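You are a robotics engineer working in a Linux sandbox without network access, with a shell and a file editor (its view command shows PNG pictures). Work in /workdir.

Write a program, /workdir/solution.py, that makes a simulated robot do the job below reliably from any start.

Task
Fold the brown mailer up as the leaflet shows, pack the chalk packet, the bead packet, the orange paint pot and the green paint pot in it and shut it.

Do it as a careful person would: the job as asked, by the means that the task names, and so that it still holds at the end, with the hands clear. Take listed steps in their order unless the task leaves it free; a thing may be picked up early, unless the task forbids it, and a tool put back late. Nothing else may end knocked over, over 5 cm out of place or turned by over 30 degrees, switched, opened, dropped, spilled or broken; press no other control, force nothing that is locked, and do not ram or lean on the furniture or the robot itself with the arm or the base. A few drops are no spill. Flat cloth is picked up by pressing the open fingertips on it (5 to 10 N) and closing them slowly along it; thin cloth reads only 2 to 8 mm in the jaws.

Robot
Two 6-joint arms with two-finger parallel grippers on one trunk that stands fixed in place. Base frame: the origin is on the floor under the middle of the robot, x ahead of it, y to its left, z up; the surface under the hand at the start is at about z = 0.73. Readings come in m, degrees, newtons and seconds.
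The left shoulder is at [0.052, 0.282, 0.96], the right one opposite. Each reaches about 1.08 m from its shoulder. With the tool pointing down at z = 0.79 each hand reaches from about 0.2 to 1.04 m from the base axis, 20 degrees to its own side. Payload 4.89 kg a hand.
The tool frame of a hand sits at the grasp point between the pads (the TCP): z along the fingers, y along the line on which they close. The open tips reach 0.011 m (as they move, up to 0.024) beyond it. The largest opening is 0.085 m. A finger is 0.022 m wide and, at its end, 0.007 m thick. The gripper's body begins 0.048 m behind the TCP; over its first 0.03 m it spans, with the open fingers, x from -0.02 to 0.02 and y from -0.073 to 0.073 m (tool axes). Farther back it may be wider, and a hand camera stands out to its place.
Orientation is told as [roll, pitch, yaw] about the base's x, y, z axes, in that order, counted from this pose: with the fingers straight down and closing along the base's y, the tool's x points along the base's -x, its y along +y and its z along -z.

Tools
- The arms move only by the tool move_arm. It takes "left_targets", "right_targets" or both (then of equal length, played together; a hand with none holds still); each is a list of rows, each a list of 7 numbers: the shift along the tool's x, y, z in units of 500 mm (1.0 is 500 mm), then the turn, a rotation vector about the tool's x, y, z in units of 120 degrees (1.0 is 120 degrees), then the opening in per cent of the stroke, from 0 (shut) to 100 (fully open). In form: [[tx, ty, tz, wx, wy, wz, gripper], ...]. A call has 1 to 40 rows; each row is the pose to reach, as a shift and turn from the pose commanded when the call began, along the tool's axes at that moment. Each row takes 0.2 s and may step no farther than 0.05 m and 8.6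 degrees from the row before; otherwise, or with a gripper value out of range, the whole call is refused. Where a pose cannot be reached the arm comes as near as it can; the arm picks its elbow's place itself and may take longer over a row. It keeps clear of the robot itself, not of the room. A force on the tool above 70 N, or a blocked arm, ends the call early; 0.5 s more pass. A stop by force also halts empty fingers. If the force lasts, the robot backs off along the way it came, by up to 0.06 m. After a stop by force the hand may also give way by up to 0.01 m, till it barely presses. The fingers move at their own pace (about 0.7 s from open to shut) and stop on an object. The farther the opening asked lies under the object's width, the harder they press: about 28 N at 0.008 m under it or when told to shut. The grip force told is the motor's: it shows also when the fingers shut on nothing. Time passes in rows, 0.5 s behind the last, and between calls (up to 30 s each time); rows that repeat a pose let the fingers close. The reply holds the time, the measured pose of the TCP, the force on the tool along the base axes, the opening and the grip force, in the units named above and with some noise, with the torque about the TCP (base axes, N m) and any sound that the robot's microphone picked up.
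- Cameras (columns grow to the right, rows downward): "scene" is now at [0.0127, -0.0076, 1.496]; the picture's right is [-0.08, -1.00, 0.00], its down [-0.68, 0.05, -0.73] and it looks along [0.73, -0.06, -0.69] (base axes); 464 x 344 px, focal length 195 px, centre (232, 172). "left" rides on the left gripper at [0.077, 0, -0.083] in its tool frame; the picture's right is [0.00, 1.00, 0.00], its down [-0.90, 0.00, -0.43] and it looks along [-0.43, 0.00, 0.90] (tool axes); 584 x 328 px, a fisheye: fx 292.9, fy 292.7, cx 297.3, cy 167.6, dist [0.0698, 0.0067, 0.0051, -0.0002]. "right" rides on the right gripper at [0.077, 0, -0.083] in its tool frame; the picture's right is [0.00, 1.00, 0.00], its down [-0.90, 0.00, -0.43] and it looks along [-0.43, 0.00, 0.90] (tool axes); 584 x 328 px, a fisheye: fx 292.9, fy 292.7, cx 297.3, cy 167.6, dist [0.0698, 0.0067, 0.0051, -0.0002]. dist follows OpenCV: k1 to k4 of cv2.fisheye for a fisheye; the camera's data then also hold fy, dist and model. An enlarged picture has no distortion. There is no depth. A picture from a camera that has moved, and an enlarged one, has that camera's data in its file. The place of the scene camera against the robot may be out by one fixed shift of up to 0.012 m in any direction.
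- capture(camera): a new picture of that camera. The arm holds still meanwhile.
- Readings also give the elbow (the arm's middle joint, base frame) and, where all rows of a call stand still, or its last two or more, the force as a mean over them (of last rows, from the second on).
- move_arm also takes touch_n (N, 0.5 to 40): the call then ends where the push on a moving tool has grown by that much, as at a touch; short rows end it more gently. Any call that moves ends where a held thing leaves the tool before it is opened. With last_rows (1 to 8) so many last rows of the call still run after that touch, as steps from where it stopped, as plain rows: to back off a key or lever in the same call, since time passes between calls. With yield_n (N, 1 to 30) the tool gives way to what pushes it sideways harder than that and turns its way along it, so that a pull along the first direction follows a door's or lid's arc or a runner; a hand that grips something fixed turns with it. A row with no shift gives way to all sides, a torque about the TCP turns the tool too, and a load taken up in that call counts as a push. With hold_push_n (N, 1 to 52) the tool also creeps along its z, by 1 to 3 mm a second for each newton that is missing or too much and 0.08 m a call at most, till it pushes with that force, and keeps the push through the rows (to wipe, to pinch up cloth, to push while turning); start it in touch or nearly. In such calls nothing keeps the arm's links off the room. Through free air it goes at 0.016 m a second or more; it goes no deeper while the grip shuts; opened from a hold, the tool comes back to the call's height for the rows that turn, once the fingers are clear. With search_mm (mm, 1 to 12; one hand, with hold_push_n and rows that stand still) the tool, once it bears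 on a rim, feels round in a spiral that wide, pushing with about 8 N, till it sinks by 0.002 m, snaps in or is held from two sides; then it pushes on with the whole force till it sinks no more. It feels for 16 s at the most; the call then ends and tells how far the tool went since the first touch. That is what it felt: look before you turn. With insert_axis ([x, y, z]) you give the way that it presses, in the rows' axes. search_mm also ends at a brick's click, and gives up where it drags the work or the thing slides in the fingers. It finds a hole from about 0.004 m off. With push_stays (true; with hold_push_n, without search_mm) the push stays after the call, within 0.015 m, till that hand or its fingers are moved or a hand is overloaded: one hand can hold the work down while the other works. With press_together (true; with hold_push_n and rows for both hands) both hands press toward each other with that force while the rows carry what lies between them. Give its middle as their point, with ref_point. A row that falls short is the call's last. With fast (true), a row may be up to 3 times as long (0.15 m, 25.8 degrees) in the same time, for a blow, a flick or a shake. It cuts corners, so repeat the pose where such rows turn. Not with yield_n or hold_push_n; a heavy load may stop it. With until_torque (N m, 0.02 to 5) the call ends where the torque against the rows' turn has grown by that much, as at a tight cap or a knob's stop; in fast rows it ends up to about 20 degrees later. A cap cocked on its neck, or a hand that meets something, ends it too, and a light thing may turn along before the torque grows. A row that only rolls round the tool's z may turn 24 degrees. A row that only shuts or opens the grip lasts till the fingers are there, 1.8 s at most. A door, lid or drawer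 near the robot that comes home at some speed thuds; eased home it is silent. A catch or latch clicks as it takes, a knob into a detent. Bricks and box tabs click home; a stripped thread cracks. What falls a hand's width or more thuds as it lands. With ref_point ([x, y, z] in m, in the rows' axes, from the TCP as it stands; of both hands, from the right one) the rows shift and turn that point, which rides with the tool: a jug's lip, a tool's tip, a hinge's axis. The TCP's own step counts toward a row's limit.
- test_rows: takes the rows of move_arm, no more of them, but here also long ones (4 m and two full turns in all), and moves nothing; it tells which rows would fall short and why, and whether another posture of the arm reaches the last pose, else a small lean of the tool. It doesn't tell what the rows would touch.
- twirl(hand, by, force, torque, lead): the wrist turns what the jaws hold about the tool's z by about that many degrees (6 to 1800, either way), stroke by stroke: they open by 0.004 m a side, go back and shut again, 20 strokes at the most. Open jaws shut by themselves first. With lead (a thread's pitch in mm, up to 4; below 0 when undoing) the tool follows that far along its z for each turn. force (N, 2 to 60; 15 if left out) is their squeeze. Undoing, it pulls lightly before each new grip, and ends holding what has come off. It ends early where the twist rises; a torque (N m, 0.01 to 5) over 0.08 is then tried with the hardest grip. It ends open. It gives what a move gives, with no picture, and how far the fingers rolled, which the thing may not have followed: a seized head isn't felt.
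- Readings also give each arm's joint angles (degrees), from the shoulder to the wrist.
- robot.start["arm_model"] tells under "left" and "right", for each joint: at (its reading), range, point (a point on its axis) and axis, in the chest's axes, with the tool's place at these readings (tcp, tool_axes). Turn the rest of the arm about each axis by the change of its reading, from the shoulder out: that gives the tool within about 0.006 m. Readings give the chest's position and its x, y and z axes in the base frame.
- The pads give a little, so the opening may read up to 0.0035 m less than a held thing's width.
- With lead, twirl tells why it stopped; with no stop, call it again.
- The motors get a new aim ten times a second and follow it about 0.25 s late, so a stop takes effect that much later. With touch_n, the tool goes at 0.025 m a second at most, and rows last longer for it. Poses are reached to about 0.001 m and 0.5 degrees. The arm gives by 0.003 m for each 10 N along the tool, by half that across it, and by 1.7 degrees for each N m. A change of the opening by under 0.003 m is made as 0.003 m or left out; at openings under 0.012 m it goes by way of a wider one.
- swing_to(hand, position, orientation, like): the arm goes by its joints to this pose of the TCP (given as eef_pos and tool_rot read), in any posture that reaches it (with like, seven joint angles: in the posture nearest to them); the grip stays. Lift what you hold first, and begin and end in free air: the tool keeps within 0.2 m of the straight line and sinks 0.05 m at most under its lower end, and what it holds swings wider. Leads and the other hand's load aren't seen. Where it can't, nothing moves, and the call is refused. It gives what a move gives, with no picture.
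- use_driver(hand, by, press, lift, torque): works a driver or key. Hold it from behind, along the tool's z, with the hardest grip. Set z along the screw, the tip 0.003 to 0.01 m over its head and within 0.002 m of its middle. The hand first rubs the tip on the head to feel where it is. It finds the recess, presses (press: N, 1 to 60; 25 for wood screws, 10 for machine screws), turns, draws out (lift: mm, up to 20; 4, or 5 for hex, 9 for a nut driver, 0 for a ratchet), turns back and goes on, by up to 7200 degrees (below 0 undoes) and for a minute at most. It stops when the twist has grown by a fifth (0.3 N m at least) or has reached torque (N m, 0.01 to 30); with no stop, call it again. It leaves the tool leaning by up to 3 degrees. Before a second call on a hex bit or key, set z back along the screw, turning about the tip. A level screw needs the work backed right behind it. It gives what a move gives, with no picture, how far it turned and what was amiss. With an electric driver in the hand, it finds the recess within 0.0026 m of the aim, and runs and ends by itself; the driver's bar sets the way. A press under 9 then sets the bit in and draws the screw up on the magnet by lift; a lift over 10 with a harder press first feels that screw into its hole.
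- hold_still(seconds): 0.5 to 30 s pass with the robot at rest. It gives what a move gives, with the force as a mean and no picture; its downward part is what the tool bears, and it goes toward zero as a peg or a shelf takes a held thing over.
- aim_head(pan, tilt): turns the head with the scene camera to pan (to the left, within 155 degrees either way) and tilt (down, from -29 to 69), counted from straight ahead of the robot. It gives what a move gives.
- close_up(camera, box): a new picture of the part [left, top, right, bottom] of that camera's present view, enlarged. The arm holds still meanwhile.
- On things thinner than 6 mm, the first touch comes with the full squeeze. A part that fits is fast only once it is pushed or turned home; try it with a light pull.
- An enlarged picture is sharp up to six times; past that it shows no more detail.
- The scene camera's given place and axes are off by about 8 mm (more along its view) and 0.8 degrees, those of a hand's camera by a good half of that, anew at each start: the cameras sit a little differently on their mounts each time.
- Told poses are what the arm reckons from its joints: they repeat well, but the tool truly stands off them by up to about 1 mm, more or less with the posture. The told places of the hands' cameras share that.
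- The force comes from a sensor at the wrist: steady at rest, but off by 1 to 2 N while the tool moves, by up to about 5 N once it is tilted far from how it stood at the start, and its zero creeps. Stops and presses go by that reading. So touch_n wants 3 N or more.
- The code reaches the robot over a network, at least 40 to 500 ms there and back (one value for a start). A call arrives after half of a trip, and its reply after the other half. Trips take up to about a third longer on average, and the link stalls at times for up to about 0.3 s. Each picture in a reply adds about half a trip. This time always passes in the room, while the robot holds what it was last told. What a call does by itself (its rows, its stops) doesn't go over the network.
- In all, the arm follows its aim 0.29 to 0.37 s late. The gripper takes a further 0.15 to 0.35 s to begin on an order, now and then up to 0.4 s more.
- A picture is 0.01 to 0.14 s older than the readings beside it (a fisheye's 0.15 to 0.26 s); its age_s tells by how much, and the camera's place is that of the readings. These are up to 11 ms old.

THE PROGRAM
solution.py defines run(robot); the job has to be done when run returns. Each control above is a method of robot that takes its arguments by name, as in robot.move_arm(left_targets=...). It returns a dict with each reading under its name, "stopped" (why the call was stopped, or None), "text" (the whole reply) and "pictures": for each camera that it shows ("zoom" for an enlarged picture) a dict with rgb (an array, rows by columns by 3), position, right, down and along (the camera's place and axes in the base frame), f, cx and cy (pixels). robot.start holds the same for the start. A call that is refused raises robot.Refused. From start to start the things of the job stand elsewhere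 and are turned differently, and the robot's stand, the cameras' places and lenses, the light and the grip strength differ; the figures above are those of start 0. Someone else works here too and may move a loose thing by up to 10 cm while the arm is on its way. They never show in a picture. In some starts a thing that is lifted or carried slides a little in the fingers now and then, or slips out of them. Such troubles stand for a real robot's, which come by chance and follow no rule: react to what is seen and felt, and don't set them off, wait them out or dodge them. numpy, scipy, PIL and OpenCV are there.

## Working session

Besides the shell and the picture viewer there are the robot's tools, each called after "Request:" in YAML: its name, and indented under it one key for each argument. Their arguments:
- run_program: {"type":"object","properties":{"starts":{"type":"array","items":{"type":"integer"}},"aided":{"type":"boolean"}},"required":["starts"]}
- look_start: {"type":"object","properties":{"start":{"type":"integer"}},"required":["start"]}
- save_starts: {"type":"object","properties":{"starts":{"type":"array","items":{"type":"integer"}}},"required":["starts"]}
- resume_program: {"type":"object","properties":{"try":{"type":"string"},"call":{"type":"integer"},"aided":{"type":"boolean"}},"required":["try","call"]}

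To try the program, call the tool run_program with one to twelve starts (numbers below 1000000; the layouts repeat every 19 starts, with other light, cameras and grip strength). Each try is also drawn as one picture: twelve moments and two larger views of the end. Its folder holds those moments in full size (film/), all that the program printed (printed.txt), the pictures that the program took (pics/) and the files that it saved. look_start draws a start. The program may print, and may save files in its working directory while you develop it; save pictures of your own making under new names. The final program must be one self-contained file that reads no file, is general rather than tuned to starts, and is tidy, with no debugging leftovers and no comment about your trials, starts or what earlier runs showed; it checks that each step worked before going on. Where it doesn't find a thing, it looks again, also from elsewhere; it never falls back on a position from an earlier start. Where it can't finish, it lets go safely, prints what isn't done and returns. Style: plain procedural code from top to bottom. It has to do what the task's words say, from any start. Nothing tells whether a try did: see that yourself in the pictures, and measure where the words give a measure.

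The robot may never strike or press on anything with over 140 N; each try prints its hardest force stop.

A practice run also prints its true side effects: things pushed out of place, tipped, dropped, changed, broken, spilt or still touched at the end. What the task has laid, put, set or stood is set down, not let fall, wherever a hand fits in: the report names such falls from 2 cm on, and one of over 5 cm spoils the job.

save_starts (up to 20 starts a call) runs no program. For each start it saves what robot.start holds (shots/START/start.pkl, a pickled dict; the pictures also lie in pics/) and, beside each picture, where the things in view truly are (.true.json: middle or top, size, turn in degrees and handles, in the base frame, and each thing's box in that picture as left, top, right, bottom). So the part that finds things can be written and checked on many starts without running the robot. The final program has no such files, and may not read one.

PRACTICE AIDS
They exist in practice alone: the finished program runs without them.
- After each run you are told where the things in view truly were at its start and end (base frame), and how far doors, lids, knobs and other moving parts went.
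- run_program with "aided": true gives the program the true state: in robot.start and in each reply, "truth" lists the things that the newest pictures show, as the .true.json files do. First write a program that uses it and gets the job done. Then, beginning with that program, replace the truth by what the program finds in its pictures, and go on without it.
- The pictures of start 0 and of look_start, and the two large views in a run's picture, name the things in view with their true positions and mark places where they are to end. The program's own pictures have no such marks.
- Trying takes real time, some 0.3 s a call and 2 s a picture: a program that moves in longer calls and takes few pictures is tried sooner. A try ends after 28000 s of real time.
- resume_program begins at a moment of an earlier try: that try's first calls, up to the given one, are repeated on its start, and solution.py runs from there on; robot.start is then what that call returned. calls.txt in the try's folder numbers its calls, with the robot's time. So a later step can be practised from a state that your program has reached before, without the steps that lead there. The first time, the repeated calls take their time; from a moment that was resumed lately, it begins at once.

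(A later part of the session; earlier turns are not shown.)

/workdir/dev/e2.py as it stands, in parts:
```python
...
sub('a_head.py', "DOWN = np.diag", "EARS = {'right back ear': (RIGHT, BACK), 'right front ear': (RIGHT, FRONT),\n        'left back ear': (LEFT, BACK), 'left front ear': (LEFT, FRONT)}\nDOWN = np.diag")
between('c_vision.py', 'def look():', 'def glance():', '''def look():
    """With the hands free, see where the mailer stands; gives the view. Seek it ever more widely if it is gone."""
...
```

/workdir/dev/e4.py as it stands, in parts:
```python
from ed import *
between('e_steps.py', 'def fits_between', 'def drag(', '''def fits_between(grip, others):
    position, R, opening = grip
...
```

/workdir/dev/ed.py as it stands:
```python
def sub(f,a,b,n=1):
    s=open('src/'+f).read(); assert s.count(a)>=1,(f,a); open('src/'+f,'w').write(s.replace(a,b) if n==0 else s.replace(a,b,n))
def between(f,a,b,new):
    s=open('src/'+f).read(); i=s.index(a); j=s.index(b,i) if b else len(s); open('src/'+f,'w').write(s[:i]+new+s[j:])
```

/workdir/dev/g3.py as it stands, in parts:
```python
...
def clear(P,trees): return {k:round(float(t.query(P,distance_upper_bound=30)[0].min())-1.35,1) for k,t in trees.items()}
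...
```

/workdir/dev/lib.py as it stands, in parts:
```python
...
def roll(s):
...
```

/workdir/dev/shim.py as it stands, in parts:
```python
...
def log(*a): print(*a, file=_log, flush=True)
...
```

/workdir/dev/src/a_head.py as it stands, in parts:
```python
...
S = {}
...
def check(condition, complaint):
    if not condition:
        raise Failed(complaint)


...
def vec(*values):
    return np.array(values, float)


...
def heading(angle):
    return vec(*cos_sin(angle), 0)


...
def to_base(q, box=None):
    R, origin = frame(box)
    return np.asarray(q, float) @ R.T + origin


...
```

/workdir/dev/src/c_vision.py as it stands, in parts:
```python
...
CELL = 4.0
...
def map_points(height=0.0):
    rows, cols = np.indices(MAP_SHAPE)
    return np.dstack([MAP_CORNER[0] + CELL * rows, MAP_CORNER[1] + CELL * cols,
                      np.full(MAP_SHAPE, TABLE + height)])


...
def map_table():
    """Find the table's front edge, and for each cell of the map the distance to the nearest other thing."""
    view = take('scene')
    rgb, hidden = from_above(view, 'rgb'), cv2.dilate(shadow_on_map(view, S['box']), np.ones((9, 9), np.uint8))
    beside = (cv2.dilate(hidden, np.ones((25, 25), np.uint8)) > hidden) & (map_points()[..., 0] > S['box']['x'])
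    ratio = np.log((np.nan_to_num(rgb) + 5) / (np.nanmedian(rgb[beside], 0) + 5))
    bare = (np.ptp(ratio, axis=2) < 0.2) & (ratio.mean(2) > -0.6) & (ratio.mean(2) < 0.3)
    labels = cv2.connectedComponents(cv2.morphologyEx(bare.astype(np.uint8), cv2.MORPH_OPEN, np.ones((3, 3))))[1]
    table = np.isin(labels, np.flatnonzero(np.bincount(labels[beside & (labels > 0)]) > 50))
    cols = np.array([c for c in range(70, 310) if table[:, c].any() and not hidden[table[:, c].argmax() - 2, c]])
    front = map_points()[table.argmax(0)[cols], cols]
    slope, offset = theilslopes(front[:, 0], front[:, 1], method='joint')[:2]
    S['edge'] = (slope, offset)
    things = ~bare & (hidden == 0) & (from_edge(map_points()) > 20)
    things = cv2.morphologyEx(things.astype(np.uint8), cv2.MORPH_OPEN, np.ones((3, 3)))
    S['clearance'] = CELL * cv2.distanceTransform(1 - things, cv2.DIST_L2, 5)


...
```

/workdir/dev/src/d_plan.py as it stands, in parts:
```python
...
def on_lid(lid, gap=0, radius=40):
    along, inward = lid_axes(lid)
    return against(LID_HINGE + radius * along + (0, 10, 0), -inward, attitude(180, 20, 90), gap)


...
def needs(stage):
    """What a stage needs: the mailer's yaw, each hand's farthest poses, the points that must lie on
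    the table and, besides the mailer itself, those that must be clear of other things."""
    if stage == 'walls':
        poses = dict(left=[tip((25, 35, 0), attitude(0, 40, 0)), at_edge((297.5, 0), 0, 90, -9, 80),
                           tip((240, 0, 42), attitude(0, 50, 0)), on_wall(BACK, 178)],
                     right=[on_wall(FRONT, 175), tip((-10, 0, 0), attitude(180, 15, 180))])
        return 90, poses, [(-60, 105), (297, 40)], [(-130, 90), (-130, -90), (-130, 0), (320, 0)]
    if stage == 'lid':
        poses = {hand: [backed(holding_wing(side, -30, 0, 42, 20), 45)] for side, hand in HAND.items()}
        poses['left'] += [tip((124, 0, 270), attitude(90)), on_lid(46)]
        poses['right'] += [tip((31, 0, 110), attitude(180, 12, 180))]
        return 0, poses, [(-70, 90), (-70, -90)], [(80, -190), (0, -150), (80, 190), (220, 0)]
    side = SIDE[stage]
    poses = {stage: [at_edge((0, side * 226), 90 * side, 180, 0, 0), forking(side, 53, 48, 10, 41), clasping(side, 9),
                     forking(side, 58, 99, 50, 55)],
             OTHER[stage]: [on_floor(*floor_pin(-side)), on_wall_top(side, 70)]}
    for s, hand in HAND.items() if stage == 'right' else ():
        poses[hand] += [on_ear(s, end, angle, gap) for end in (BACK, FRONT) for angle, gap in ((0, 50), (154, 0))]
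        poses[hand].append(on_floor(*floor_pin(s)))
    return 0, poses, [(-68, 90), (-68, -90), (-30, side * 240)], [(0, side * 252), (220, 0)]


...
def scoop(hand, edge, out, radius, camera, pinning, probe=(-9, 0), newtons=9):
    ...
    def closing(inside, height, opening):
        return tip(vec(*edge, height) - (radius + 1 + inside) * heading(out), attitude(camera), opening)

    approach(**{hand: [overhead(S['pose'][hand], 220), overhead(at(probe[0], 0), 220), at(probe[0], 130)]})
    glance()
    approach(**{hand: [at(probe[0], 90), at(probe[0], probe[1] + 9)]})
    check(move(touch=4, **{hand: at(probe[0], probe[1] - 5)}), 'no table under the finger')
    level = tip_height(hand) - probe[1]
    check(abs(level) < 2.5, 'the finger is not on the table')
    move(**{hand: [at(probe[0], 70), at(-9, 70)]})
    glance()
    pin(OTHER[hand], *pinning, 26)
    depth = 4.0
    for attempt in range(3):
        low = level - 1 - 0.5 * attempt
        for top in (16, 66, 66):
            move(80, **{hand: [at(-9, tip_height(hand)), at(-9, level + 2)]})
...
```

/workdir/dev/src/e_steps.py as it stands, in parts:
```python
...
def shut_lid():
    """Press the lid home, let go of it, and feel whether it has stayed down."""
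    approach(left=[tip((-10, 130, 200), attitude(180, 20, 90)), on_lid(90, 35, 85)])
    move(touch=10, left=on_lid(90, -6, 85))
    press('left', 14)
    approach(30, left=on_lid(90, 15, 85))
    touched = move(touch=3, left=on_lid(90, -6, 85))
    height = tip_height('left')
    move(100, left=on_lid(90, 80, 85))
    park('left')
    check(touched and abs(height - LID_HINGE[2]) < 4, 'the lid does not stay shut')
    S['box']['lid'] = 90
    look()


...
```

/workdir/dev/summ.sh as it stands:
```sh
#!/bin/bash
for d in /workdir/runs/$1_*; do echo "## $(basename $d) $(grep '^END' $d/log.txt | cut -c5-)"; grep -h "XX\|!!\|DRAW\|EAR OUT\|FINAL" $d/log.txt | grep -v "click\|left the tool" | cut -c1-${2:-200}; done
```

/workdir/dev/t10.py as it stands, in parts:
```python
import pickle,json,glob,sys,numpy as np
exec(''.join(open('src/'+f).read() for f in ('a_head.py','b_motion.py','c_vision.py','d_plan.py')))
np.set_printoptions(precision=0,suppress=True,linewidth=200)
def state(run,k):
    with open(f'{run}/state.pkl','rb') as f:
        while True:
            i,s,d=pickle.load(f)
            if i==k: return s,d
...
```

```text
truly, at the start (base frame, m): brown mailer middle [0.717, 0.169, 0.731], turned -63.0 degrees; chalk packet middle [0.72, -0.248, 0.744], turned 110.0 degrees; brown mailer inside top [0.721, 0.171, 0.733], turned -63.0 degrees; bead packet middle [0.695, -0.18, 0.745], turned 110.0 degrees; orange paint pot middle [0.82, -0.21, 0.746], turned 110.0 degrees; green paint pot middle [0.795, -0.143, 0.746], turned 110.0 degrees; brown mailer left outer wall middle [0.66, 0.279, 0.731], turned to -0.0 degrees (shut 90.0, open 0.0); brown mailer left wall top middle [0.644, 0.311, 0.731], turned to 0.0 degrees (shut 90.0, open 0.0); brown mailer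 left front ear middle [0.585, 0.229, 0.731], turned to -0.0 degrees (shut 90.0, open 0.0); brown mailer left back ear middle [0.745, 0.312, 0.731], turned to 0.0 degrees (shut 90.0, open 0.0); brown mailer left inner wall middle [0.627, 0.342, 0.731], turned to 0.0 degrees (shut 90.0, open 0.0); goods tray middle [0.74, -0.202, 0.736], turned 110.0 degrees; brown mailer front wall middle [0.636, 0.127, 0.731], turned to 0.0 degrees (shut 90.0, open 0.0); brown mailer back wall middle [0.798, 0.211, 0.731], turned to -0.0 degrees (shut 90.0, open 0.0); brown mailer left lid wing middle [0.831, 0.345, 0.731], turned to 0.0 degrees (shut 90.0, open 0.0); brown mailer lid middle [0.878, 0.253, 0.731], turned to -0.0 degrees (shut 90.0, open 0.0)
truly, at the end (base frame, m): brown mailer middle [0.722, 0.171, 0.731], turned -91.0 degrees; chalk packet middle [0.73, 0.228, 0.743], turned 88.0 degrees; brown mailer inside top [0.726, 0.171, 0.733], turned -91.0 degrees; bead packet middle [0.729, 0.116, 0.744], turned 90.0 degrees; orange paint pot middle [0.755, 0.171, 0.745], turned 94.0 degrees; green paint pot middle [0.709, 0.172, 0.745], turned 89.0 degrees; brown mailer left front ear middle [0.69, 0.26, 0.763], turned to 89.5 degrees (shut 90.0, open 0.0); brown mailer left wall top middle [0.723, 0.259, 0.797], turned to 79.4 degrees (shut 90.0, open 0.0)
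truly, parts that move: brown mailer left outer wall turns from 90 (shut) to 0 (open) degrees: -0 at the start, -0.1 to 90.5 on the way, 89.7 at the end; brown mailer left wall top turns from 90 (shut) to 0 (open) degrees: 0 at the start, -3.1 to 80.9 on the way, 79.4 at the end; brown mailer left front ear turns from 90 (shut) to 0 (open) degrees: -0 at the start, -77.6 to 148.9 on the way, 89.5 at the end; brown mailer left back ear turns from 90 (shut) to 0 (open) degrees: 0 at the start, -70.7 to 147.2 on the way, 89.5 at the end; brown mailer left inner wall turns from 90 (shut) to 0 (open) degrees: 0 at the start, -0.1 to 126.8 on the way, 100 at the end; brown mailer front wall turns from 90 (shut) to 0 (open) degrees: 0 at the start, 0 to 161.1 on the way, 89.2 at the end; brown mailer back wall turns from 90 (shut) to 0 (open) degrees: -0 at the start, -0 to 160.4 on the way, 91.2 at the end; brown mailer left lid wing turns from 90 (shut) to 0 (open) degrees: 0 at the start, 0 to 93 on the way, 89 at the end
press the lid shut: the lid does not stay shut
The mailer is folded, packed and shut.

start 84: the program ran to its end; ended at 462 s after 179 calls; force stops 0; side effects: none; picture: runs/066_start84/film.png
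truly, at the start (base frame, m): brown mailer middle [0.844, 0.274, 0.731], turned 66.0 degrees; chalk packet middle [0.841, -0.173, 0.744], turned 171.0 degrees; brown mailer inside top [0.84, 0.276, 0.733], turned 66.0 degrees; bead packet middle [0.77, -0.161, 0.745], turned 171.0 degrees; orange paint pot middle [0.858, -0.067, 0.746], turned 171.0 degrees; green paint pot middle [0.787, -0.056, 0.746], turned 171.0 degrees; brown mailer lid middle [0.678, 0.347, 0.731], turned to -0.0 degrees (shut 90.0, open 0.0); brown mailer right lid wing middle [0.719, 0.442, 0.731], turned to 0.0 degrees (shut 90.0, open 0.0); brown mailer tuck flap middle [0.599, 0.381, 0.731], turned to -0.0 degrees (shut 90.0, open 0.0); brown mailer back wall middle [0.76, 0.311, 0.731], turned to -0.0 degrees (shut 90.0, open 0.0); brown mailer right back ear middle [0.807, 0.414, 0.731], turned to -0.0 degrees (shut 90.0, open 0.0); brown mailer left lid wing middle [0.636, 0.252, 0.731], turned to 0.0 degrees (shut 90.0, open 0.0); brown mailer left back ear middle [0.716, 0.206, 0.731], turned to 0.0 degrees (shut 90.0, open 0.0); brown mailer right outer wall middle [0.894, 0.387, 0.731], turned to -0.0 degrees (shut 90.0, open 0.0); brown mailer right wall top middle [0.908, 0.42, 0.731], turned to 0.0 degrees (shut 90.0, open 0.0); brown mailer left outer wall middle [0.795, 0.161, 0.731], turned to -0.0 degrees (shut 90.0, open 0.0)
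truly, at the end (base frame, m): brown mailer middle [0.769, 0.24, 0.731], turned -96.0 degrees; chalk packet middle [0.841, -0.174, 0.744], turned 171.0 degrees; brown mailer inside top [0.773, 0.239, 0.733], turned -96.0 degrees; bead packet middle [0.77, -0.162, 0.745], turned 171.0 degrees; orange paint pot middle [0.858, -0.068, 0.746], turned 171.0 degrees; green paint pot middle [0.787, -0.057, 0.746], turned 171.0 degrees; brown mailer left front ear middle [0.744, 0.332, 0.764], turned to 86.3 degrees (shut 90.0, open 0.0)
truly, parts that move: brown mailer lid turns from 90 (shut) to 0 (open) degrees: -0 at the start, -52.6 to 12.6 on the way, -22.6 at the end; brown mailer right lid wing turns from 90 (shut) to 0 (open) degrees: 0 at the start, 0 to 0.1 on the way, 0.1 at the end; brown mailer tuck flap turns from 90 (shut) to 0 (open) degrees: -0 at the start, -12.6 to 88.7 on the way, 6.6 at the end; brown mailer back wall turns from 90 (shut) to 0 (open) degrees: -0 at the start, -0 to 155.2 on the way, 78.8 at the end; brown mailer right back ear turns from 90 (shut) to 0 (open) degrees: -0 at the start, -52.3 to 147.6 on the way, 84.8 at the end; brown mailer left lid wing turns from 90 (shut) to 0 (open) degrees: 0 at the start, 0 to 0.1 on the way, 0.1 at the end; brown mailer left back ear turns from 90 (shut) to 0 (open) degrees: 0 at the start, -52.3 to 146.3 on the way, 84 at the end; brown mailer right outer wall turns from 90 (shut) to 0 (open) degrees: -0 at the start, -0 to 0.3 on the way, 0.2 at the end
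raise the right side wall: the finger is not on the table
raise the right side wall: the finger is not on the table
raise the right side wall: the finger is not on the table
raise the right side wall: the finger is not on the table
raise the right side wall: the finger is not on the table
raise the right side wall: the finger is not on the table
Not done: raise the right side wall, turn the right side wall over, latch the right side wall, raise the left side wall, turn the left side wall over, latch the left side wall, pack the chalk packet, pack the bead packet, pack the orange paint pot, pack the green paint pot, crease the tuck flap, fold the wings in, tuck the flap in, press the lid shut
```

```bash
cd /workdir; dev/summ.sh 066 260; grep -B3 -A24 "STEP 6" runs/066_start84/log.txt | head -36 | cut -c1-200; grep "PLAN\|LOOK" runs/066_start84/log.txt | head -24 | cut -c1-160; grep -A12 "STEP 19" runs/066_start78/log.txt | head -11| cut -c1-170; grep -B4 -A3 "70 N" runs/066_start75/log.txt | cut -c1-200
```

```text
## 066_start68 F=90 lfe=90 rfe=90 tk=88 Lid=91 B=91 rbe=90 lbe=90 RI=100 RT=79 RO=90 LI=99 LT=81 LO=90 lw=88 rw=88
## 066_start69 F=89 lfe=90 rfe=90 tk=88 Lid=91 B=91 rbe=90 lbe=90 RI=100 RT=79 RO=90 LI=99 LT=81 LO=90 rw=88 lw=88
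## 066_start70 F=89 lfe=90 rfe=90 tk=88 Lid=91 B=91 rbe=90 lbe=90 RI=100 RT=79 RO=90 LI=99 LT=80 LO=90 rw=88 lw=88
XX FAILED pack the orange paint pot the orange paint pot is not in the fingers
## 066_start71 F=89 lfe=90 rfe=90 tk=89 Lid=91 B=91 rbe=90 lbe=90 RI=101 RT=79 RO=90 LI=101 LT=79 LO=90 rw=88 lw=88
## 066_start72 F=88 lfe=90 rfe=90 tk=88 Lid=91 B=91 rbe=90 lbe=90 RI=100 RT=78 RO=90 LI=99 LT=81 LO=90 rw=88 lw=88
## 066_start73 F=89 lfe=90 rfe=90 tk=88 Lid=91 B=91 rbe=90 lbe=90 RI=100 RT=79 RO=90 LI=99 LT=80 LO=90 lw=88 rw=88
## 066_start74 F=89 lfe=90 rfe=90 tk=88 Lid=91 B=91 rbe=90 lbe=90 RI=101 RT=79 RO=90 LI=99 LT=80 LO=90 rw=88 lw=88
## 066_start75 F=88 lfe=90 rfe=90 tk=88 Lid=91 B=91 rbe=90 lbe=90 RI=100 RT=78 RO=90 LI=100 LT=79 LO=90 lw=88 rw=88
159 424s roll_side:1109 | L F(-1,1,3) | R(-22,-83,27.3) w18.5 F(-0,-1,-2) rfe=90 RI=124 RO=90 RT=43 rbe=90 @-0.8,0.4,0.7 !!stopped in row 29 (left hand): the force on the tool passed its limit at 70 N (the readings are from after the stop); the commanded pose 
## 066_start76 F=90 lfe=90 rfe=90 tk=89 Lid=91 B=91 rbe=90 lbe=90 RI=100 RT=79 RO=90 LI=99 LT=80 LO=90 rw=88 lw=88
## 066_start77 F=89 lfe=90 rfe=90 tk=88 Lid=91 B=91 lbe=90 rbe=90 RI=101 RT=80 RO=90 LI=98 LT=81 LO=90 rw=88 lw=88
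## 066_start78 F=89 lfe=90 rfe=90 tk=89 Lid=91 B=91 lbe=90 rbe=90 RI=100 RT=79 RO=90 LI=99 LT=81 LO=90 rw=88 lw=88
XX FAILED press the lid shut the lid does not stay shut
## 066_start84 F=88 lfe=86 rfe=85 tk=7 Lid=-23 B=78 rbe=85 lbe=84
XX FAILED raise the right side wall the finger is not on the table
XX FAILED raise the right side wall the finger is not on the table
XX FAILED raise the right side wall the finger is not on the table
XX FAILED raise the right side wall the finger is not on the table
XX FAILED raise the right side wall the finger is not on the table
XX FAILED raise the right side wall the finger is not on the table
130 366s unpin:381<fold_ears:1072 | R(-1,-63,110.3) w0.0 F(-1,-0,-0)   
131 371s park:353<fold_ears:1073 | L(-347,245,266.3) w0.0 F(1,-1,-2) | R(-292,-612,263.9) w0.0 F(-0,0,2)   
   LOOK 132 moved 1.3 share 0.93 box 769,240,-5.7 err @-0.2,0.4,-0.3 F=92/88 lfe=85/86 rfe=85/85 B=79/78 Lid=-22/-23 lbe=85/84 rbe=85/85
== STEP 6 raise the right side wall n=132 t=371 @-0.2,0.4,-0.3
   PLAN right now 18 best 18 at [770. 240.  -6.]
133 375s approach:338<scoop<raise_side:1090 | R(-0,-193,131.7) w85.3 F(-1,-0,1) @-0.2,0.4,-0.3  
   LOOK 134 moved 0.1 share 0.86 box 769,240,-5.7 err @-0.2,0.4,-0.3 F=92/88 lfe=85/86 rfe=85/85 B=79/78 Lid=-22/-23 lbe=85/84 rbe=85/85
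135 377s approach:338<scoop<raise_side:1090 | R(0,-193,12.5) w85.3 F(-0,-0,4)   
136 378s scoop:917<raise_side:1090 | R(0,-193,11.3) w85.3 F(-0,1,-3)   
XX FAILED raise the right side wall the finger is not on the table
137 380s set_opening:345<let_go | R(0,-193,11.6) w85.3 F(-0,1,-3)   
138 382s let_go:1411 | L(-345,246,266.1) w0.0 F(1,-1,-2) | R(0,-198,112.4) w85.3 F(0,0,-4)   
139 386s park:353<let_go | L(-346,247,266.0) w0.0 F(0,-2,-1) | R(-289,-612,278.0) w85.3 F(1,1,-3)   
   LOOK 140 moved 0.2 share 0.93 box 769,240,-5.8 err @-0.3,0.2,-0.2 F=92/88 lfe=85/86 rfe=85/85 B=79/78 Lid=-22/-23 lbe=85/84 rbe=85/85
== STEP 6 raise the right side wall n=140 t=386 @-0.3,0.2,-0.2
   PLAN right now 18 best 18 at [770. 240.  -6.]
141 390s approach:338<scoop<raise_side:1090 | R(-0,-193,133.0) w85.3 F(0,1,-3) @-0.3,0.2,-0.2  
   LOOK 142 moved 0.3 share 0.86 box 769,240,-5.7 err @-0.1,0.3,-0.3 F=92/88 lfe=85/86 rfe=85/85 B=79/78 Lid=-22/-23 lbe=85/84 rbe=85/85
143 392s approach:338<scoop<raise_side:1090 | R(-0,-193,11.0) w85.3 F(0,0,-1) @-0.1,0.3,-0.3  
144 394s scoop:917<raise_side:1090 | R(0,-193,7.5) w85.3 F(-0,0,0)   
XX FAILED raise the right side wall the finger is not on the table
145 396s set_opening:345<let_go | R(0,-193,7.7) w85.3 F(-0,0,0)   
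146 397s let_go:1411 | L(-345,247,265.8) w0.0 F(0,-1,-2) | R(1,-198,107.1) w85.3 F(0,-0,0)   
147 401s park:353<let_go | L(-345,247,265.9) w0.0 F(0,-1,-2) | R(-291,-612,277.0) w85.3 F(0,-0,-0)   
   LOOK 148 moved 0.3 share 0.93 box 769,240,-5.7 err @-0.3,0.3,-0.3 F=92/88 lfe=85/86 rfe=85/85 B=79/78 Lid=-22/-23 lbe=85/84 rbe=85/85
== STEP 6 raise the right side wall n=148 t=401 @-0.3,0.3,-0.3
   PLAN right now 18 best 18 at [770. 240.  -6.]
149 406s approach:338<scoop<raise_side:1090 | R(0,-193,132.3) w85.3 F(0,-0,-0) @-0.3,0.3,-0.3  
   LOOK 150 moved 0.1 share 0.86 box 769,240,-5.7 err @-0.2,0.3,-0.3 F=92/88 lfe=85/86 rfe=85/85 B=79/78 Lid=-22/-23 lbe=85/84 rbe=85/85
151 408s approach:338<scoop<raise_side:1090 | R(-0,-192,11.8) w85.3 F(-0,-1,0) @-0.2,0.3,-0.3  
152 409s scoop:917<raise_side:1090 | R(-0,-192,7.8) w85.3 F(-1,1,0)   
XX FAILED raise the right side wall the finger is not on the table
153 411s set_opening:345<let_go | R(0,-192,8.0) w85.3 F(-0,1,-0)   
154 413s let_go:1411 | L(-346,247,265.9) w0.0 F(0,-2,-2) | R(-0,-198,108.4) w85.3 F(0,1,0)   
155 416s park:353<let_go | L(-346,247,265.9) w0.0 F(0,-1,-2) | R(-290,-613,277.5) w85.3 F(0,1,0)   
   LOOK 156 moved 0.2 share 0.93 box 769,240,-5.8 err @-0.3,0.3,-0.2 F=92/88 lfe=85/86 rfe=85/85 B=79/78 Lid=-22/-23 lbe=85/84 rbe=85/85
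   PLAN walls now -166 best 27 at [810. 150.  84.]
   LOOK 20 moved 0.2 share 0.66 box 845,275,156.8 err @0.1,1.2,-0.8 F=-0/0
   LOOK 24 moved 0.5 share 0.43 box 845,275,156.8 err @0.4,1.4,-0.8 F=-0/0
   LOOK 50 moved 9.1 share 0.74 box 811,158,84.3 err @-0.4,1.2,-0.3 F=50/51
   LOOK 61 moved 1.0 share 0.85 box 811,159,84.4 err @-1.2,1.1,-0.4 F=91/93 lfe=-40/-42 rfe=-40/-42
   LOOK 65 moved 0.1 share 0.85 box 811,159,84.4 err @-1.2,1.0,-0.4 F=93/93 lfe=-41/-42 rfe=-41/-42
   PLAN walls now 25 best 27 at [810. 150.  84.]
   LOOK 94 moved 2.2 share 0.86 box 810,158,84.1 err @-0.8,0.4,-0.1 F=93/93 lfe=-41/-42 rfe=-41/-42 B=85/86 Lid=-22/-23 lbe=-24/-52 rbe=-23/-52
   PLAN right now -363 best 18 at [770. 240.  -6.]
   LOOK 103 moved 0.9 share 0.93 box 770,240,-5.7 err @-0.4,0.0,-0.3 F=92/90 lfe=-43/-42 rfe=-43/-42 B=82/82 Lid=-23/-23 lbe=-25/-52 rbe=-24/-24
   PLAN right now 18 best 18 at [770. 240.  -6.]
   LOOK 132 moved 1.3 share 0.93 box 769,240,-5.7 err @-0.2,0.4,-0.3 F=92/88 lfe=85/86 rfe=85/85 B=79/78 Lid=-22/-23 lbe=85/84 rbe=85/85
   PLAN right now 18 best 18 at [770. 240.  -6.]
   LOOK 134 moved 0.1 share 0.86 box 769,240,-5.7 err @-0.2,0.4,-0.3 F=92/88 lfe=85/86 rfe=85/85 B=79/78 Lid=-22/-23 lbe=85/84 rbe=85/85
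   LOOK 140 moved 0.2 share 0.93 box 769,240,-5.8 err @-0.3,0.2,-0.2 F=92/88 lfe=85/86 rfe=85/85 B=79/78 Lid=-22/-23 lbe=85/84 rbe=85/85
   PLAN right now 18 best 18 at [770. 240.  -6.]
   LOOK 142 moved 0.3 share 0.86 box 769,240,-5.7 err @-0.1,0.3,-0.3 F=92/88 lfe=85/86 rfe=85/85 B=79/78 Lid=-22/-23 lbe=85/84 rbe=85/85
   LOOK 148 moved 0.3 share 0.93 box 769,240,-5.7 err @-0.3,0.3,-0.3 F=92/88 lfe=85/86 rfe=85/85 B=79/78 Lid=-22/-23 lbe=85/84 rbe=85/85
   PLAN right now 18 best 18 at [770. 240.  -6.]
   LOOK 150 moved 0.1 share 0.86 box 769,240,-5.7 err @-0.2,0.3,-0.3 F=92/88 lfe=85/86 rfe=85/85 B=79/78 Lid=-22/-23 lbe=85/84 rbe=85/85
   LOOK 156 moved 0.2 share 0.93 box 769,240,-5.8 err @-0.3,0.3,-0.2 F=92/88 lfe=85/86 rfe=85/85 B=79/78 Lid=-22/-23 lbe=85/84 rbe=85/85
   PLAN right now 18 best 18 at [770. 240.  -6.]
   LOOK 158 moved 0.2 share 0.87 box 769,240,-5.7 err @-0.2,0.3,-0.3 F=92/88 lfe=85/86 rfe=85/85 B=79/78 Lid=-22/-23 lbe=85/84 rbe=85/85
   LOOK 164 moved 0.2 share 0.93 box 769,240,-5.8 err @-0.2,0.2,-0.2 F=92/88 lfe=85/86 rfe=85/85 B=79/78 Lid=-22/-23 lbe=85/84 rbe=85/85
== STEP 19 press the lid shut n=329 t=874 @1.9,-0.9,0.0
330 879s approach:338<shut_lid:1383 | L(-26,10,105.3) w0.0 F(-0,-0,0) @1.9,-0.9,0.0  
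331 882s shut_lid:1384 | L(-26,10,66.1) w0.0 F(-0,-1,3) Lid=91 tk=89   
332 883s press:361<shut_lid:1385 | L(-26,10,64.2) w0.0 F(2,-0,11)   
333 885s press:361<shut_lid:1385 | L(-26,10,64.1) w0.0 F(2,-0,13)   
334 887s approach:338<shut_lid:1386 | L(-26,10,84.8) w0.0 F(1,-0,-1) RT=79 @0.9,-0.9,0.0  
335 889s shut_lid:1387 | L(-26,10,65.3) w0.0 F(-0,-0,2)   
336 891s shut_lid:1389 | L(-26,10,151.2) w0.0 F(-1,0,0)   
337 894s park:353<shut_lid:1390 | L(-279,341,266.1) w0.0 F(0,0,1)   
XX FAILED press the lid shut the lid does not stay shut
338 896s let_go:1411 | L(-279,341,266.1) w0.0 F(-0,0,0) | R(-293,-516,266.2) w0.0 F(0,0,0)   
156 414s set_opening:345<raise_side:1096 | L F(1,1,25) | R(-1,-131,93.4) w51.6 F(0,1,0) RO=43 @0.2,0.4,-0.3  
157 415s raise_side:1097 | L F(2,1,24) | R(-0,-151,154.0) w51.6 F(1,0,-0)   
== STEP 7 turn the right side wall over n=157 t=415 @0.2,0.4,-0.3
158 418s approach:338<roll_side:1105 | L F(2,1,24) | R(-1,-233,54.2) w54.5 F(-0,0,2)   
159 424s roll_side:1109 | L F(-1,1,3) | R(-22,-83,27.3) w18.5 F(-0,-1,-2) rfe=90 RI=124 RO=90 RT=43 rbe=90 @-0.8,0.4,0.7 !!stopped in row 29 (left hand): the force on the tool passed its limit at 70 N
160 426s roll_side:1109 | L(-1,15,7.3) w0.0 F(-0,0,4) | R(-23,-84,25.9) w16.1 F(-0,1,-4) RI=122 RT=48 @-0.8,-0.6,0.7 !!stopped in row 2 (right hand): the held thing left the tool; the commanded pose i
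161 427s roll_side:1109 | L(-1,15,6.8) w0.0 F(-1,-0,28) | R(-24,-86,24.8) w15.1 F(2,4,0) RT=51 @0.2,-0.6,0.7  
162 428s roll_side:1109 | L(-1,15,6.8) w0.0 F(-0,-0,28) | R(-24,-87,24.5) w15.1 F(1,3,-0)   
```

```bash
cd /workdir; python - <<'E'
from PIL import Image
import glob
fs=sorted(glob.glob('runs/066_start84/pics/*_zoom.png'))
print(fs[-8:])
W=Image.new('RGB',(1400,520),'black')
W.paste(Image.open(fs[-1]).resize((700,520),Image.LANCZOS),(0,0))
W.paste(Image.open(fs[-2]).resize((700,520),Image.LANCZOS),(700,0))
W.save('dev/f103.png')
E
```

```text
['runs/066_start84/pics/184_zoom.png', 'runs/066_start84/pics/186_zoom.png', 'runs/066_start84/pics/192_zoom.png', 'runs/066_start84/pics/195_zoom.png', 'runs/066_start84/pics/201_zoom.png', 'runs/066_start84/pics/203_zoom.png', 'runs/066_start84/pics/210_zoom.png', 'runs/066_start84/pics/212_zoom.png']
```

View /workdir/dev/f103.png

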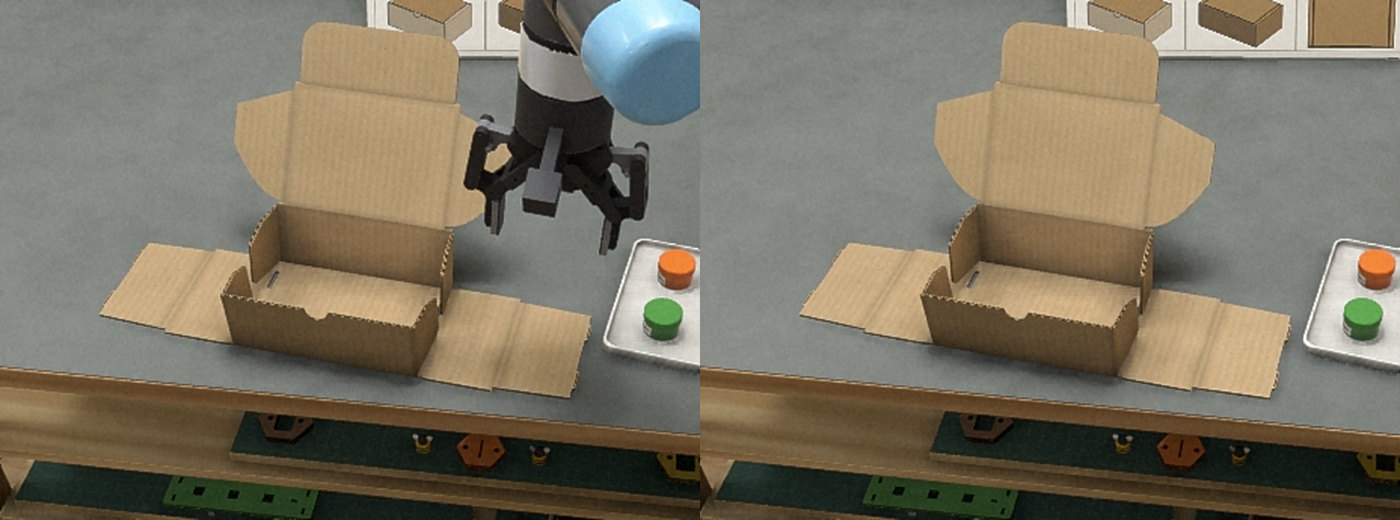

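```bash
cd /workdir; cat > dev/maps.py <<'E'
import pickle,glob,sys,json
import numpy as np, cv2
from PIL import Image, ImageDraw
src=''.join(open(f'/workdir/dev/src/{n}.py').read() for n in ('a_head','b_motion','c_vision','d_plan','e_steps'))
G={}; exec(src,G); S=G['S']
def load(run):
    with open(run+'/state.pkl','rb') as f:
        pickle.load(f); i,s,d=pickle.load(f)
    p=sorted(glob.glob(run+'/pics/*_scene.png'))[2]
    j=json.load(open(p[:-3]+'json')); j['rgb']=np.array(Image.open(p).convert('RGB'))
    S.clear(); S.update(s)
    return G['as_view']('scene',j,np.eye(3)), d
if __name__=='__main__':
    runs=sys.argv[1:]; W=Image.new('RGB',(4*450,((len(runs)+3)//4)*420))
    for k,run in enumerate(runs):
        v,d=load(run)
        if 'redo' in open('/workdir/dev/flag').read():
            G['take']=lambda c: v; G['map_table']()
        rgb=np.nan_to_num(G['from_above'](v,'rgb')).astype(np.uint8)
        big=cv2.resize(rgb,None,fx=3,fy=3,interpolation=cv2.INTER_LINEAR)
        m=cv2.resize((S['clearance']==0).astype(np.uint8),None,fx=3,fy=3,interpolation=cv2.INTER_NEAREST)
        big[(m-cv2.erode(m,np.ones((3,3))))>0]=(255,0,0)
        a=Image.fromarray(big[150:570,225:675][::-1,::-1]); ImageDraw.Draw(a).text((3,3),run[-12:],fill='yellow')
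        W.paste(a,((k%4)*450,(k//4)*420))
    W.save('/workdir/dev/maps.png')
E
echo no > dev/flag; python dev/maps.py runs/066_*
```

```text
(no output)
```

View /workdir/dev/maps.png

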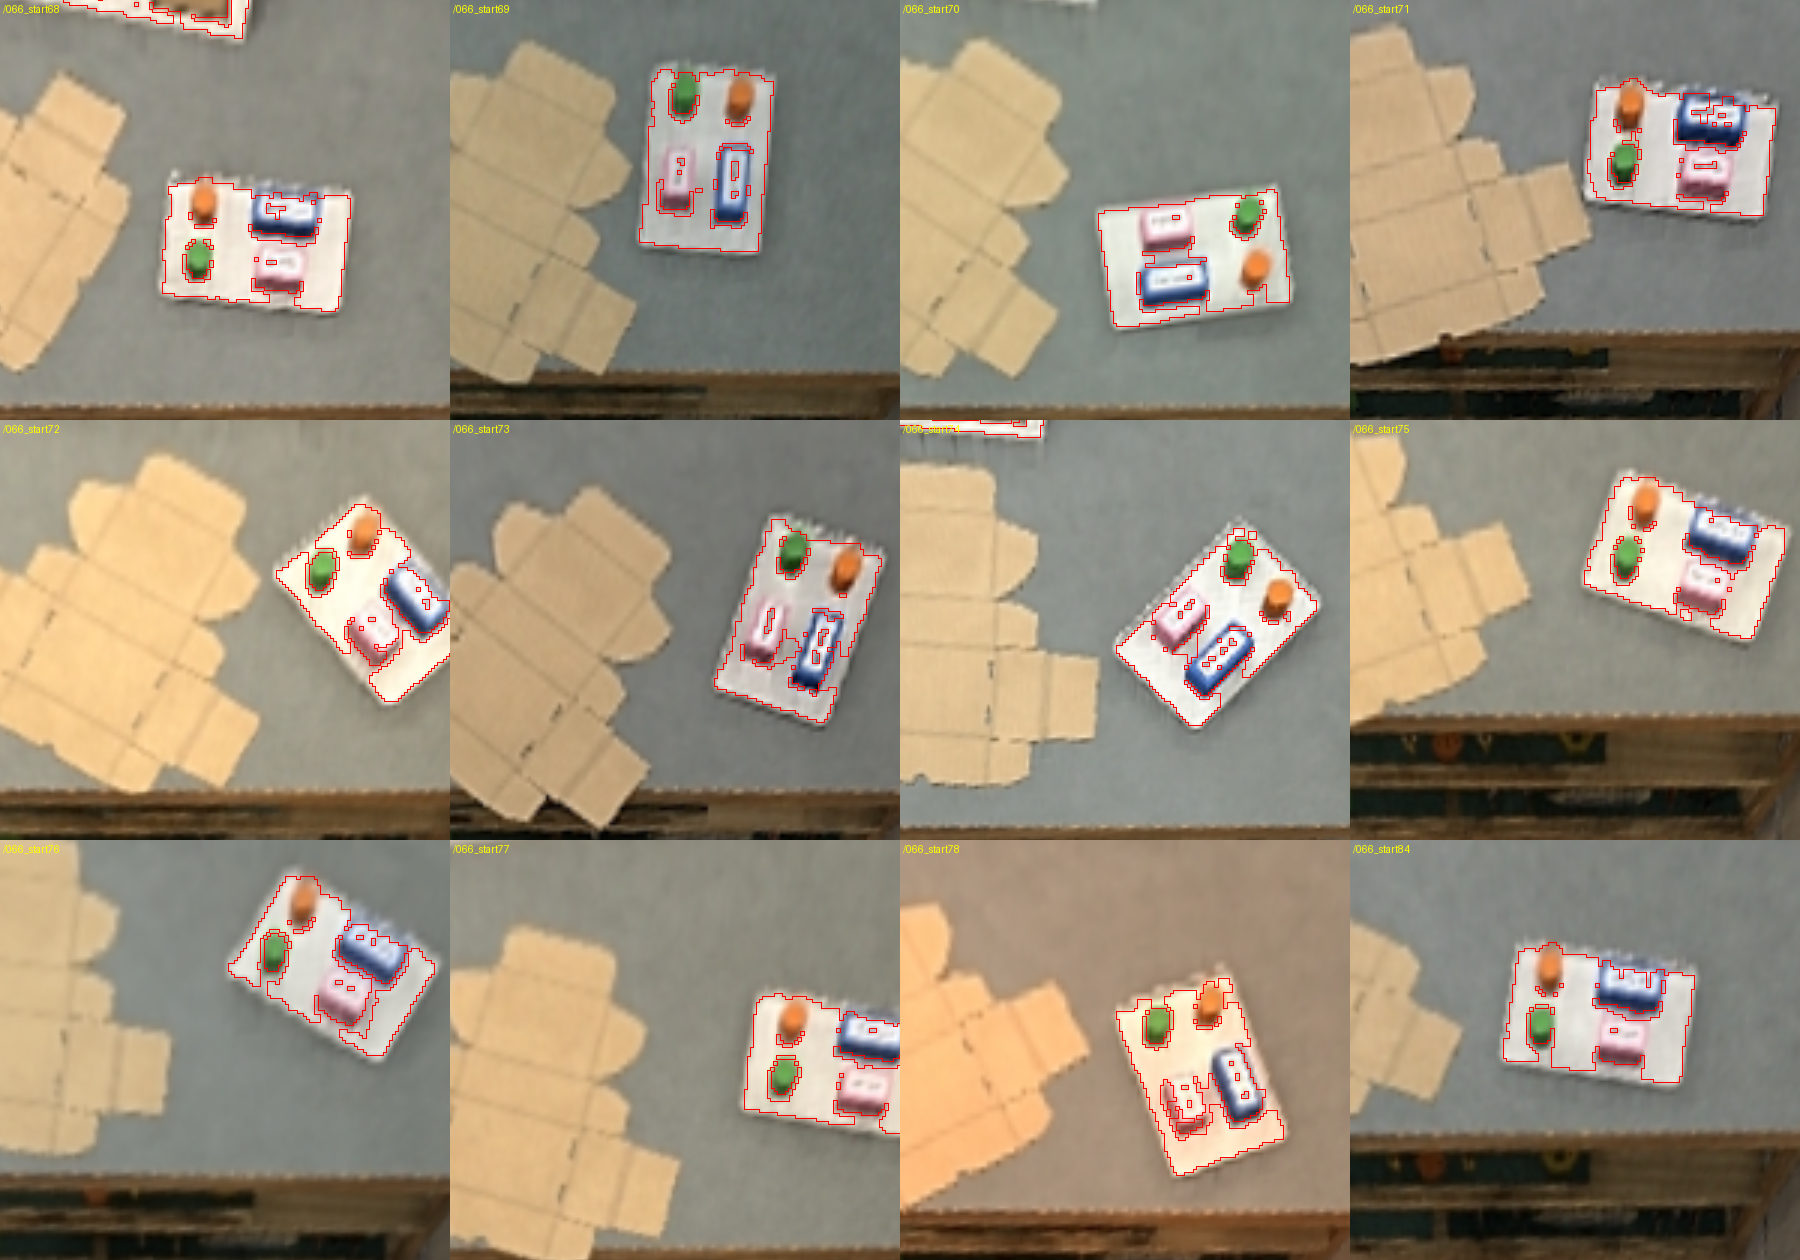

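```bash
cd /workdir/dev; cat > plans.py <<'E'
from maps import *
runs={}
for r in sorted(glob.glob('/workdir/runs/05[38]_*')+glob.glob('/workdir/runs/066_*')+glob.glob('/workdir/runs/060_*')):
    if 'END' in open(r+'/log.txt').read(): runs[r]=int(r.split('start')[1])%19
old=G['needs']
st=dict(walls=dict(front=90), right={'front':92,'back':82,'lid':-23,'left front ear':-42,'right front ear':-42,'left back ear':-25,'right back ear':-25})
e={f'{s} {n} ear':88 for s in('left','right') for n in('front','back')}
st['left']={**st['right'],**e,'back':88,'right outer':90,'right top':80,'right inner':100}
st['lid']={**st['left'],'left outer':90,'left top':80,'left inner':100}
seen={}
for r,l in sorted(runs.items(),key=lambda x:(x[1],x[0]),reverse=True):
    seen[l]=seen.get(l,0)+1
    if seen[l]>(3 if l==8 else 1): continue
    v,d=load(r); G['take']=lambda c: v; G['map_table'](); o=[]
    for stage,ang in st.items():
        S['box']={**{k:S['box'][k] for k in('x','y','yaw')},**ang}
        g,m=G['best_place'](stage); S['box'].update(x=g[0],y=g[1],yaw=g[2]); o.append(f'{stage} {m:3.0f} @{g[0]:.0f},{g[1]:.0f},{G["wrap"](g[2]):.0f}')
    print(l,r[-12:],*o,sep=' | ')
E
python plans.py > plans_old.txt; python - <<'E'
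from ed import *
sub('c_vision.py',"""    S['clearance'] = CELL * cv2.distanceTransform(1 - things, cv2.DIST_L2, 5)
""","""    feet = np.roll(things, -3, 0)  # A thing's top is seen farther off than its foot stands.
    S['clearance'] = CELL * cv2.distanceTransform(1 - (things | feet), cv2.DIST_L2, 5)


def mark_on_map(point):
    \"\"\"Note that something lies on the table at that point.\"\"\"
    S['clearance'] = np.minimum(S['clearance'], np.linalg.norm(map_points() - point, axis=2) - 12)
""")
sub('d_plan.py',"[(0, side * 252), (220, 0)]","[(-11, side * 250), (11, side * 250), (220, 0)]")
sub('d_plan.py',"""    check(abs(level) < 2.5, 'the finger is not on the table')""","""    if level > 2.5 and probe[0] < 0:
        mark_on_map(to_base(vec(*edge, 0) + 22 * heading(out)))
    check(abs(level) < 2.5, 'the finger is not on the table')""")
sub('e_steps.py',"on_lid(90, -6, 85)","on_lid(90, -11, 85)",0)
E
python plans.py > plans_new.txt; paste -d'\n' plans_old.txt plans_new.txt | cut -c1-150
cd /workdir; python - <<'E'
import glob,re
import numpy as np
for f in sorted(glob.glob('runs/066_*/log.txt')):
    g={};m=(0,0,0);a={};out=[];n=0
    for l in open(f):
        for k,v in re.findall(r' (tk|Lid)=(-?\d+)(?![\d/])',l): a[k]=int(v)
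        mm=re.findall(r'@(-?[\d.]+),(-?[\d.]+),(-?[\d.]+)',l)
        if mm: m=tuple(map(float,mm[-1]))
        if 'tuck_in' in l:
            n+=1; F=re.search(r'L\(.*?F\((.*?)\)',l)
            if n in(3,5,7,9): out.append(f"| L{a['Lid']} t{a['tk']} box {m[0]:.0f}"+(f" F{F[1].split(',')[2]}" if F else ''))
    print(f[5:17],*out)
E
```

```text
18 | /066_start75 | walls  35 @810,130,90 | right  26 @770,130,0 | left  35 @780,130,0 | lid   3 @750,150,0
18 | /066_start75 | walls  35 @810,130,90 | right  24 @760,130,0 | left  35 @780,130,0 | lid   3 @750,150,0
17 | /066_start74 | walls  35 @700,160,90 | right  35 @700,170,0 | left  35 @700,170,0 | lid  35 @700,170,0
17 | /066_start74 | walls  35 @700,160,90 | right  35 @680,170,0 | left  35 @680,170,0 | lid  35 @680,170,0
16 | /066_start73 | walls  35 @710,140,90 | right  35 @710,140,0 | left  35 @710,140,0 | lid  35 @710,140,0
16 | /066_start73 | walls  35 @710,140,90 | right  35 @710,140,0 | left  35 @710,140,0 | lid  35 @710,140,0
15 | /066_start72 | walls  35 @720,70,90 | right  35 @720,70,0 | left  35 @720,70,0 | lid  35 @690,90,0
15 | /066_start72 | walls  35 @720,70,90 | right  35 @720,70,0 | left  35 @720,70,0 | lid  35 @690,90,0
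14 | /066_start71 | walls  35 @760,110,90 | right  35 @750,140,0 | left  35 @750,140,0 | lid  30 @720,150,0
14 | /066_start71 | walls  35 @760,110,90 | right  35 @740,140,0 | left  35 @740,140,0 | lid  30 @720,150,0
13 | /066_start70 | walls  35 @720,200,90 | right  35 @720,220,0 | left  35 @710,220,0 | lid  35 @690,200,0
13 | /066_start70 | walls  35 @720,200,90 | right  35 @720,220,0 | left  35 @710,220,0 | lid  35 @690,200,0
12 | /066_start69 | walls  35 @710,170,90 | right  35 @700,210,0 | left  35 @700,210,0 | lid  35 @690,200,0
12 | /066_start69 | walls  35 @710,170,90 | right  35 @680,210,0 | left  35 @680,210,0 | lid  35 @680,210,0
11 | /066_start68 | walls  35 @740,190,90 | right  35 @700,270,0 | left  35 @680,250,0 | lid  35 @660,240,0
11 | /066_start68 | walls  35 @740,190,90 | right  35 @700,270,0 | left  35 @680,250,0 | lid  35 @660,240,0
10 | /058_start67 | walls  35 @770,180,90 | right  35 @740,180,0 | left  35 @740,180,0 | lid  35 @710,160,0
10 | /058_start67 | walls  35 @770,180,90 | right  35 @740,180,0 | left  35 @740,180,0 | lid  35 @710,160,0
9 | /058_start66 | walls  35 @710,110,90 | right  35 @680,150,0 | left  35 @680,150,0 | lid  35 @680,150,0
9 | /058_start66 | walls  35 @710,110,90 | right  35 @710,180,0 | left  35 @710,180,0 | lid  35 @700,180,0
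8 | /066_start84 | walls  27 @810,150,84 | right  18 @770,240,-6 | left  30 @770,150,0 | lid   0 @750,150,0
8 | /066_start84 | walls  27 @810,150,84 | right  13 @770,260,-6 | left  30 @770,150,0 | lid   0 @750,150,0
8 | 060_start103 | walls  27 @800,160,90 | right  17 @770,250,-6 | left  34 @770,150,0 | lid   2 @740,150,0
8 | 060_start103 | walls  27 @800,160,90 | right  15 @760,260,-6 | left  34 @770,150,0 | lid   3 @750,190,-6
8 | /058_start65 | walls  27 @810,150,84 | right  17 @770,250,-6 | left  30 @770,150,0 | lid   3 @750,150,0
8 | /058_start65 | walls  27 @810,150,84 | right  13 @770,260,-6 | left  30 @770,150,0 | lid   0 @750,150,0
7 | /058_start64 | walls  35 @750,10,90 | right  35 @750,70,0 | left  35 @750,70,0 | lid  35 @690,90,0
7 | /058_start64 | walls  35 @750,10,90 | right  35 @760,70,0 | left  35 @760,70,0 | lid  35 @700,110,0
6 | /058_start63 | walls  35 @710,200,90 | right  35 @710,200,0 | left  35 @710,200,0 | lid  35 @690,200,0
6 | /058_start63 | walls  35 @710,200,90 | right  35 @710,200,0 | left  35 @710,200,0 | lid  35 @690,200,0
5 | /058_start62 | walls  35 @690,100,90 | right  35 @650,130,0 | left  35 @650,130,0 | lid  35 @650,130,0
5 | /058_start62 | walls  35 @690,100,90 | right  35 @690,150,0 | left  35 @690,150,0 | lid  35 @690,150,0
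4 | /058_start61 | walls  35 @760,40,90 | right  35 @750,50,0 | left  35 @750,50,0 | lid  30 @720,150,0
4 | /058_start61 | walls  35 @760,40,90 | right  35 @760,60,0 | left  35 @760,60,0 | lid  30 @720,150,0
2 | /066_start78 | walls  35 @720,170,90 | right  35 @720,170,0 | left  35 @720,170,0 | lid  35 @710,160,0
2 | /066_start78 | walls  35 @720,170,90 | right  35 @720,170,0 | left  35 @720,170,0 | lid  35 @710,160,0
1 | /066_start77 | walls  35 @660,120,90 | right  35 @660,120,0 | left  35 @660,120,0 | lid  35 @660,120,0
1 | /066_start77 | walls  35 @660,120,90 | right  35 @660,120,0 | left  35 @660,120,0 | lid  35 @660,120,0
0 | /066_start76 | walls  35 @760,200,90 | right  35 @740,190,0 | left  35 @740,190,0 | lid  31 @720,150,0
0 | /066_start76 | walls  35 @760,200,90 | right  35 @740,190,0 | left  35 @740,190,0 | lid  31 @720,150,0
066_start68/ | L46 t135 box -0 | L56 t130 box -2 F8 | L69 t118 box -2 F11 | L81 t97 box -2 F6
066_start69/ | L46 t133 box 1 | L57 t130 box -1 F8 | L70 t115 box -1 F9 | L82 t96 box -1 F4
066_start70/ | L48 t132 box 3 | L59 t126 box 2 F8 | L71 t112 box 2 F9 | L82 t97 box 1 F4
066_start71/ | L46 t133 box 1 | L57 t128 box 0 F8 | L70 t115 box 0 F9 | L82 t97 box 0 F5
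066_start72/ | L46 t133 box 1 | L57 t128 box -1 F8 | L70 t114 box -1 F10 | L82 t97 box -1 F5
066_start73/ | L45 t135 box -1 | L56 t131 box -3 F8 | L69 t118 box -3 F10 | L82 t97 box -3 F5
066_start74/ | L47 t135 box -1 | L56 t130 box -3 F9 | L69 t118 box -3 F10 | L82 t96 box -3 F5
066_start75/ | L42 t138 box -4 | L54 t134 box -5 F9 | L67 t124 box -5 F12 | L81 t98 box -5 F6
066_start76/ | L45 t135 box -1 | L56 t130 box -2 F9 | L68 t118 box -2 F11 | L82 t97 box -2 F6
066_start77/ | L47 t133 box 2 | L57 t127 box 1 F9 | L70 t114 box -0 F10 | L81 t97 box -0 F5
066_start78/ | L44 t134 box -1 | L55 t130 box -3 F10 | L68 t118 box -3 F11 | L81 t98 box -3 F5
066_start84/
```

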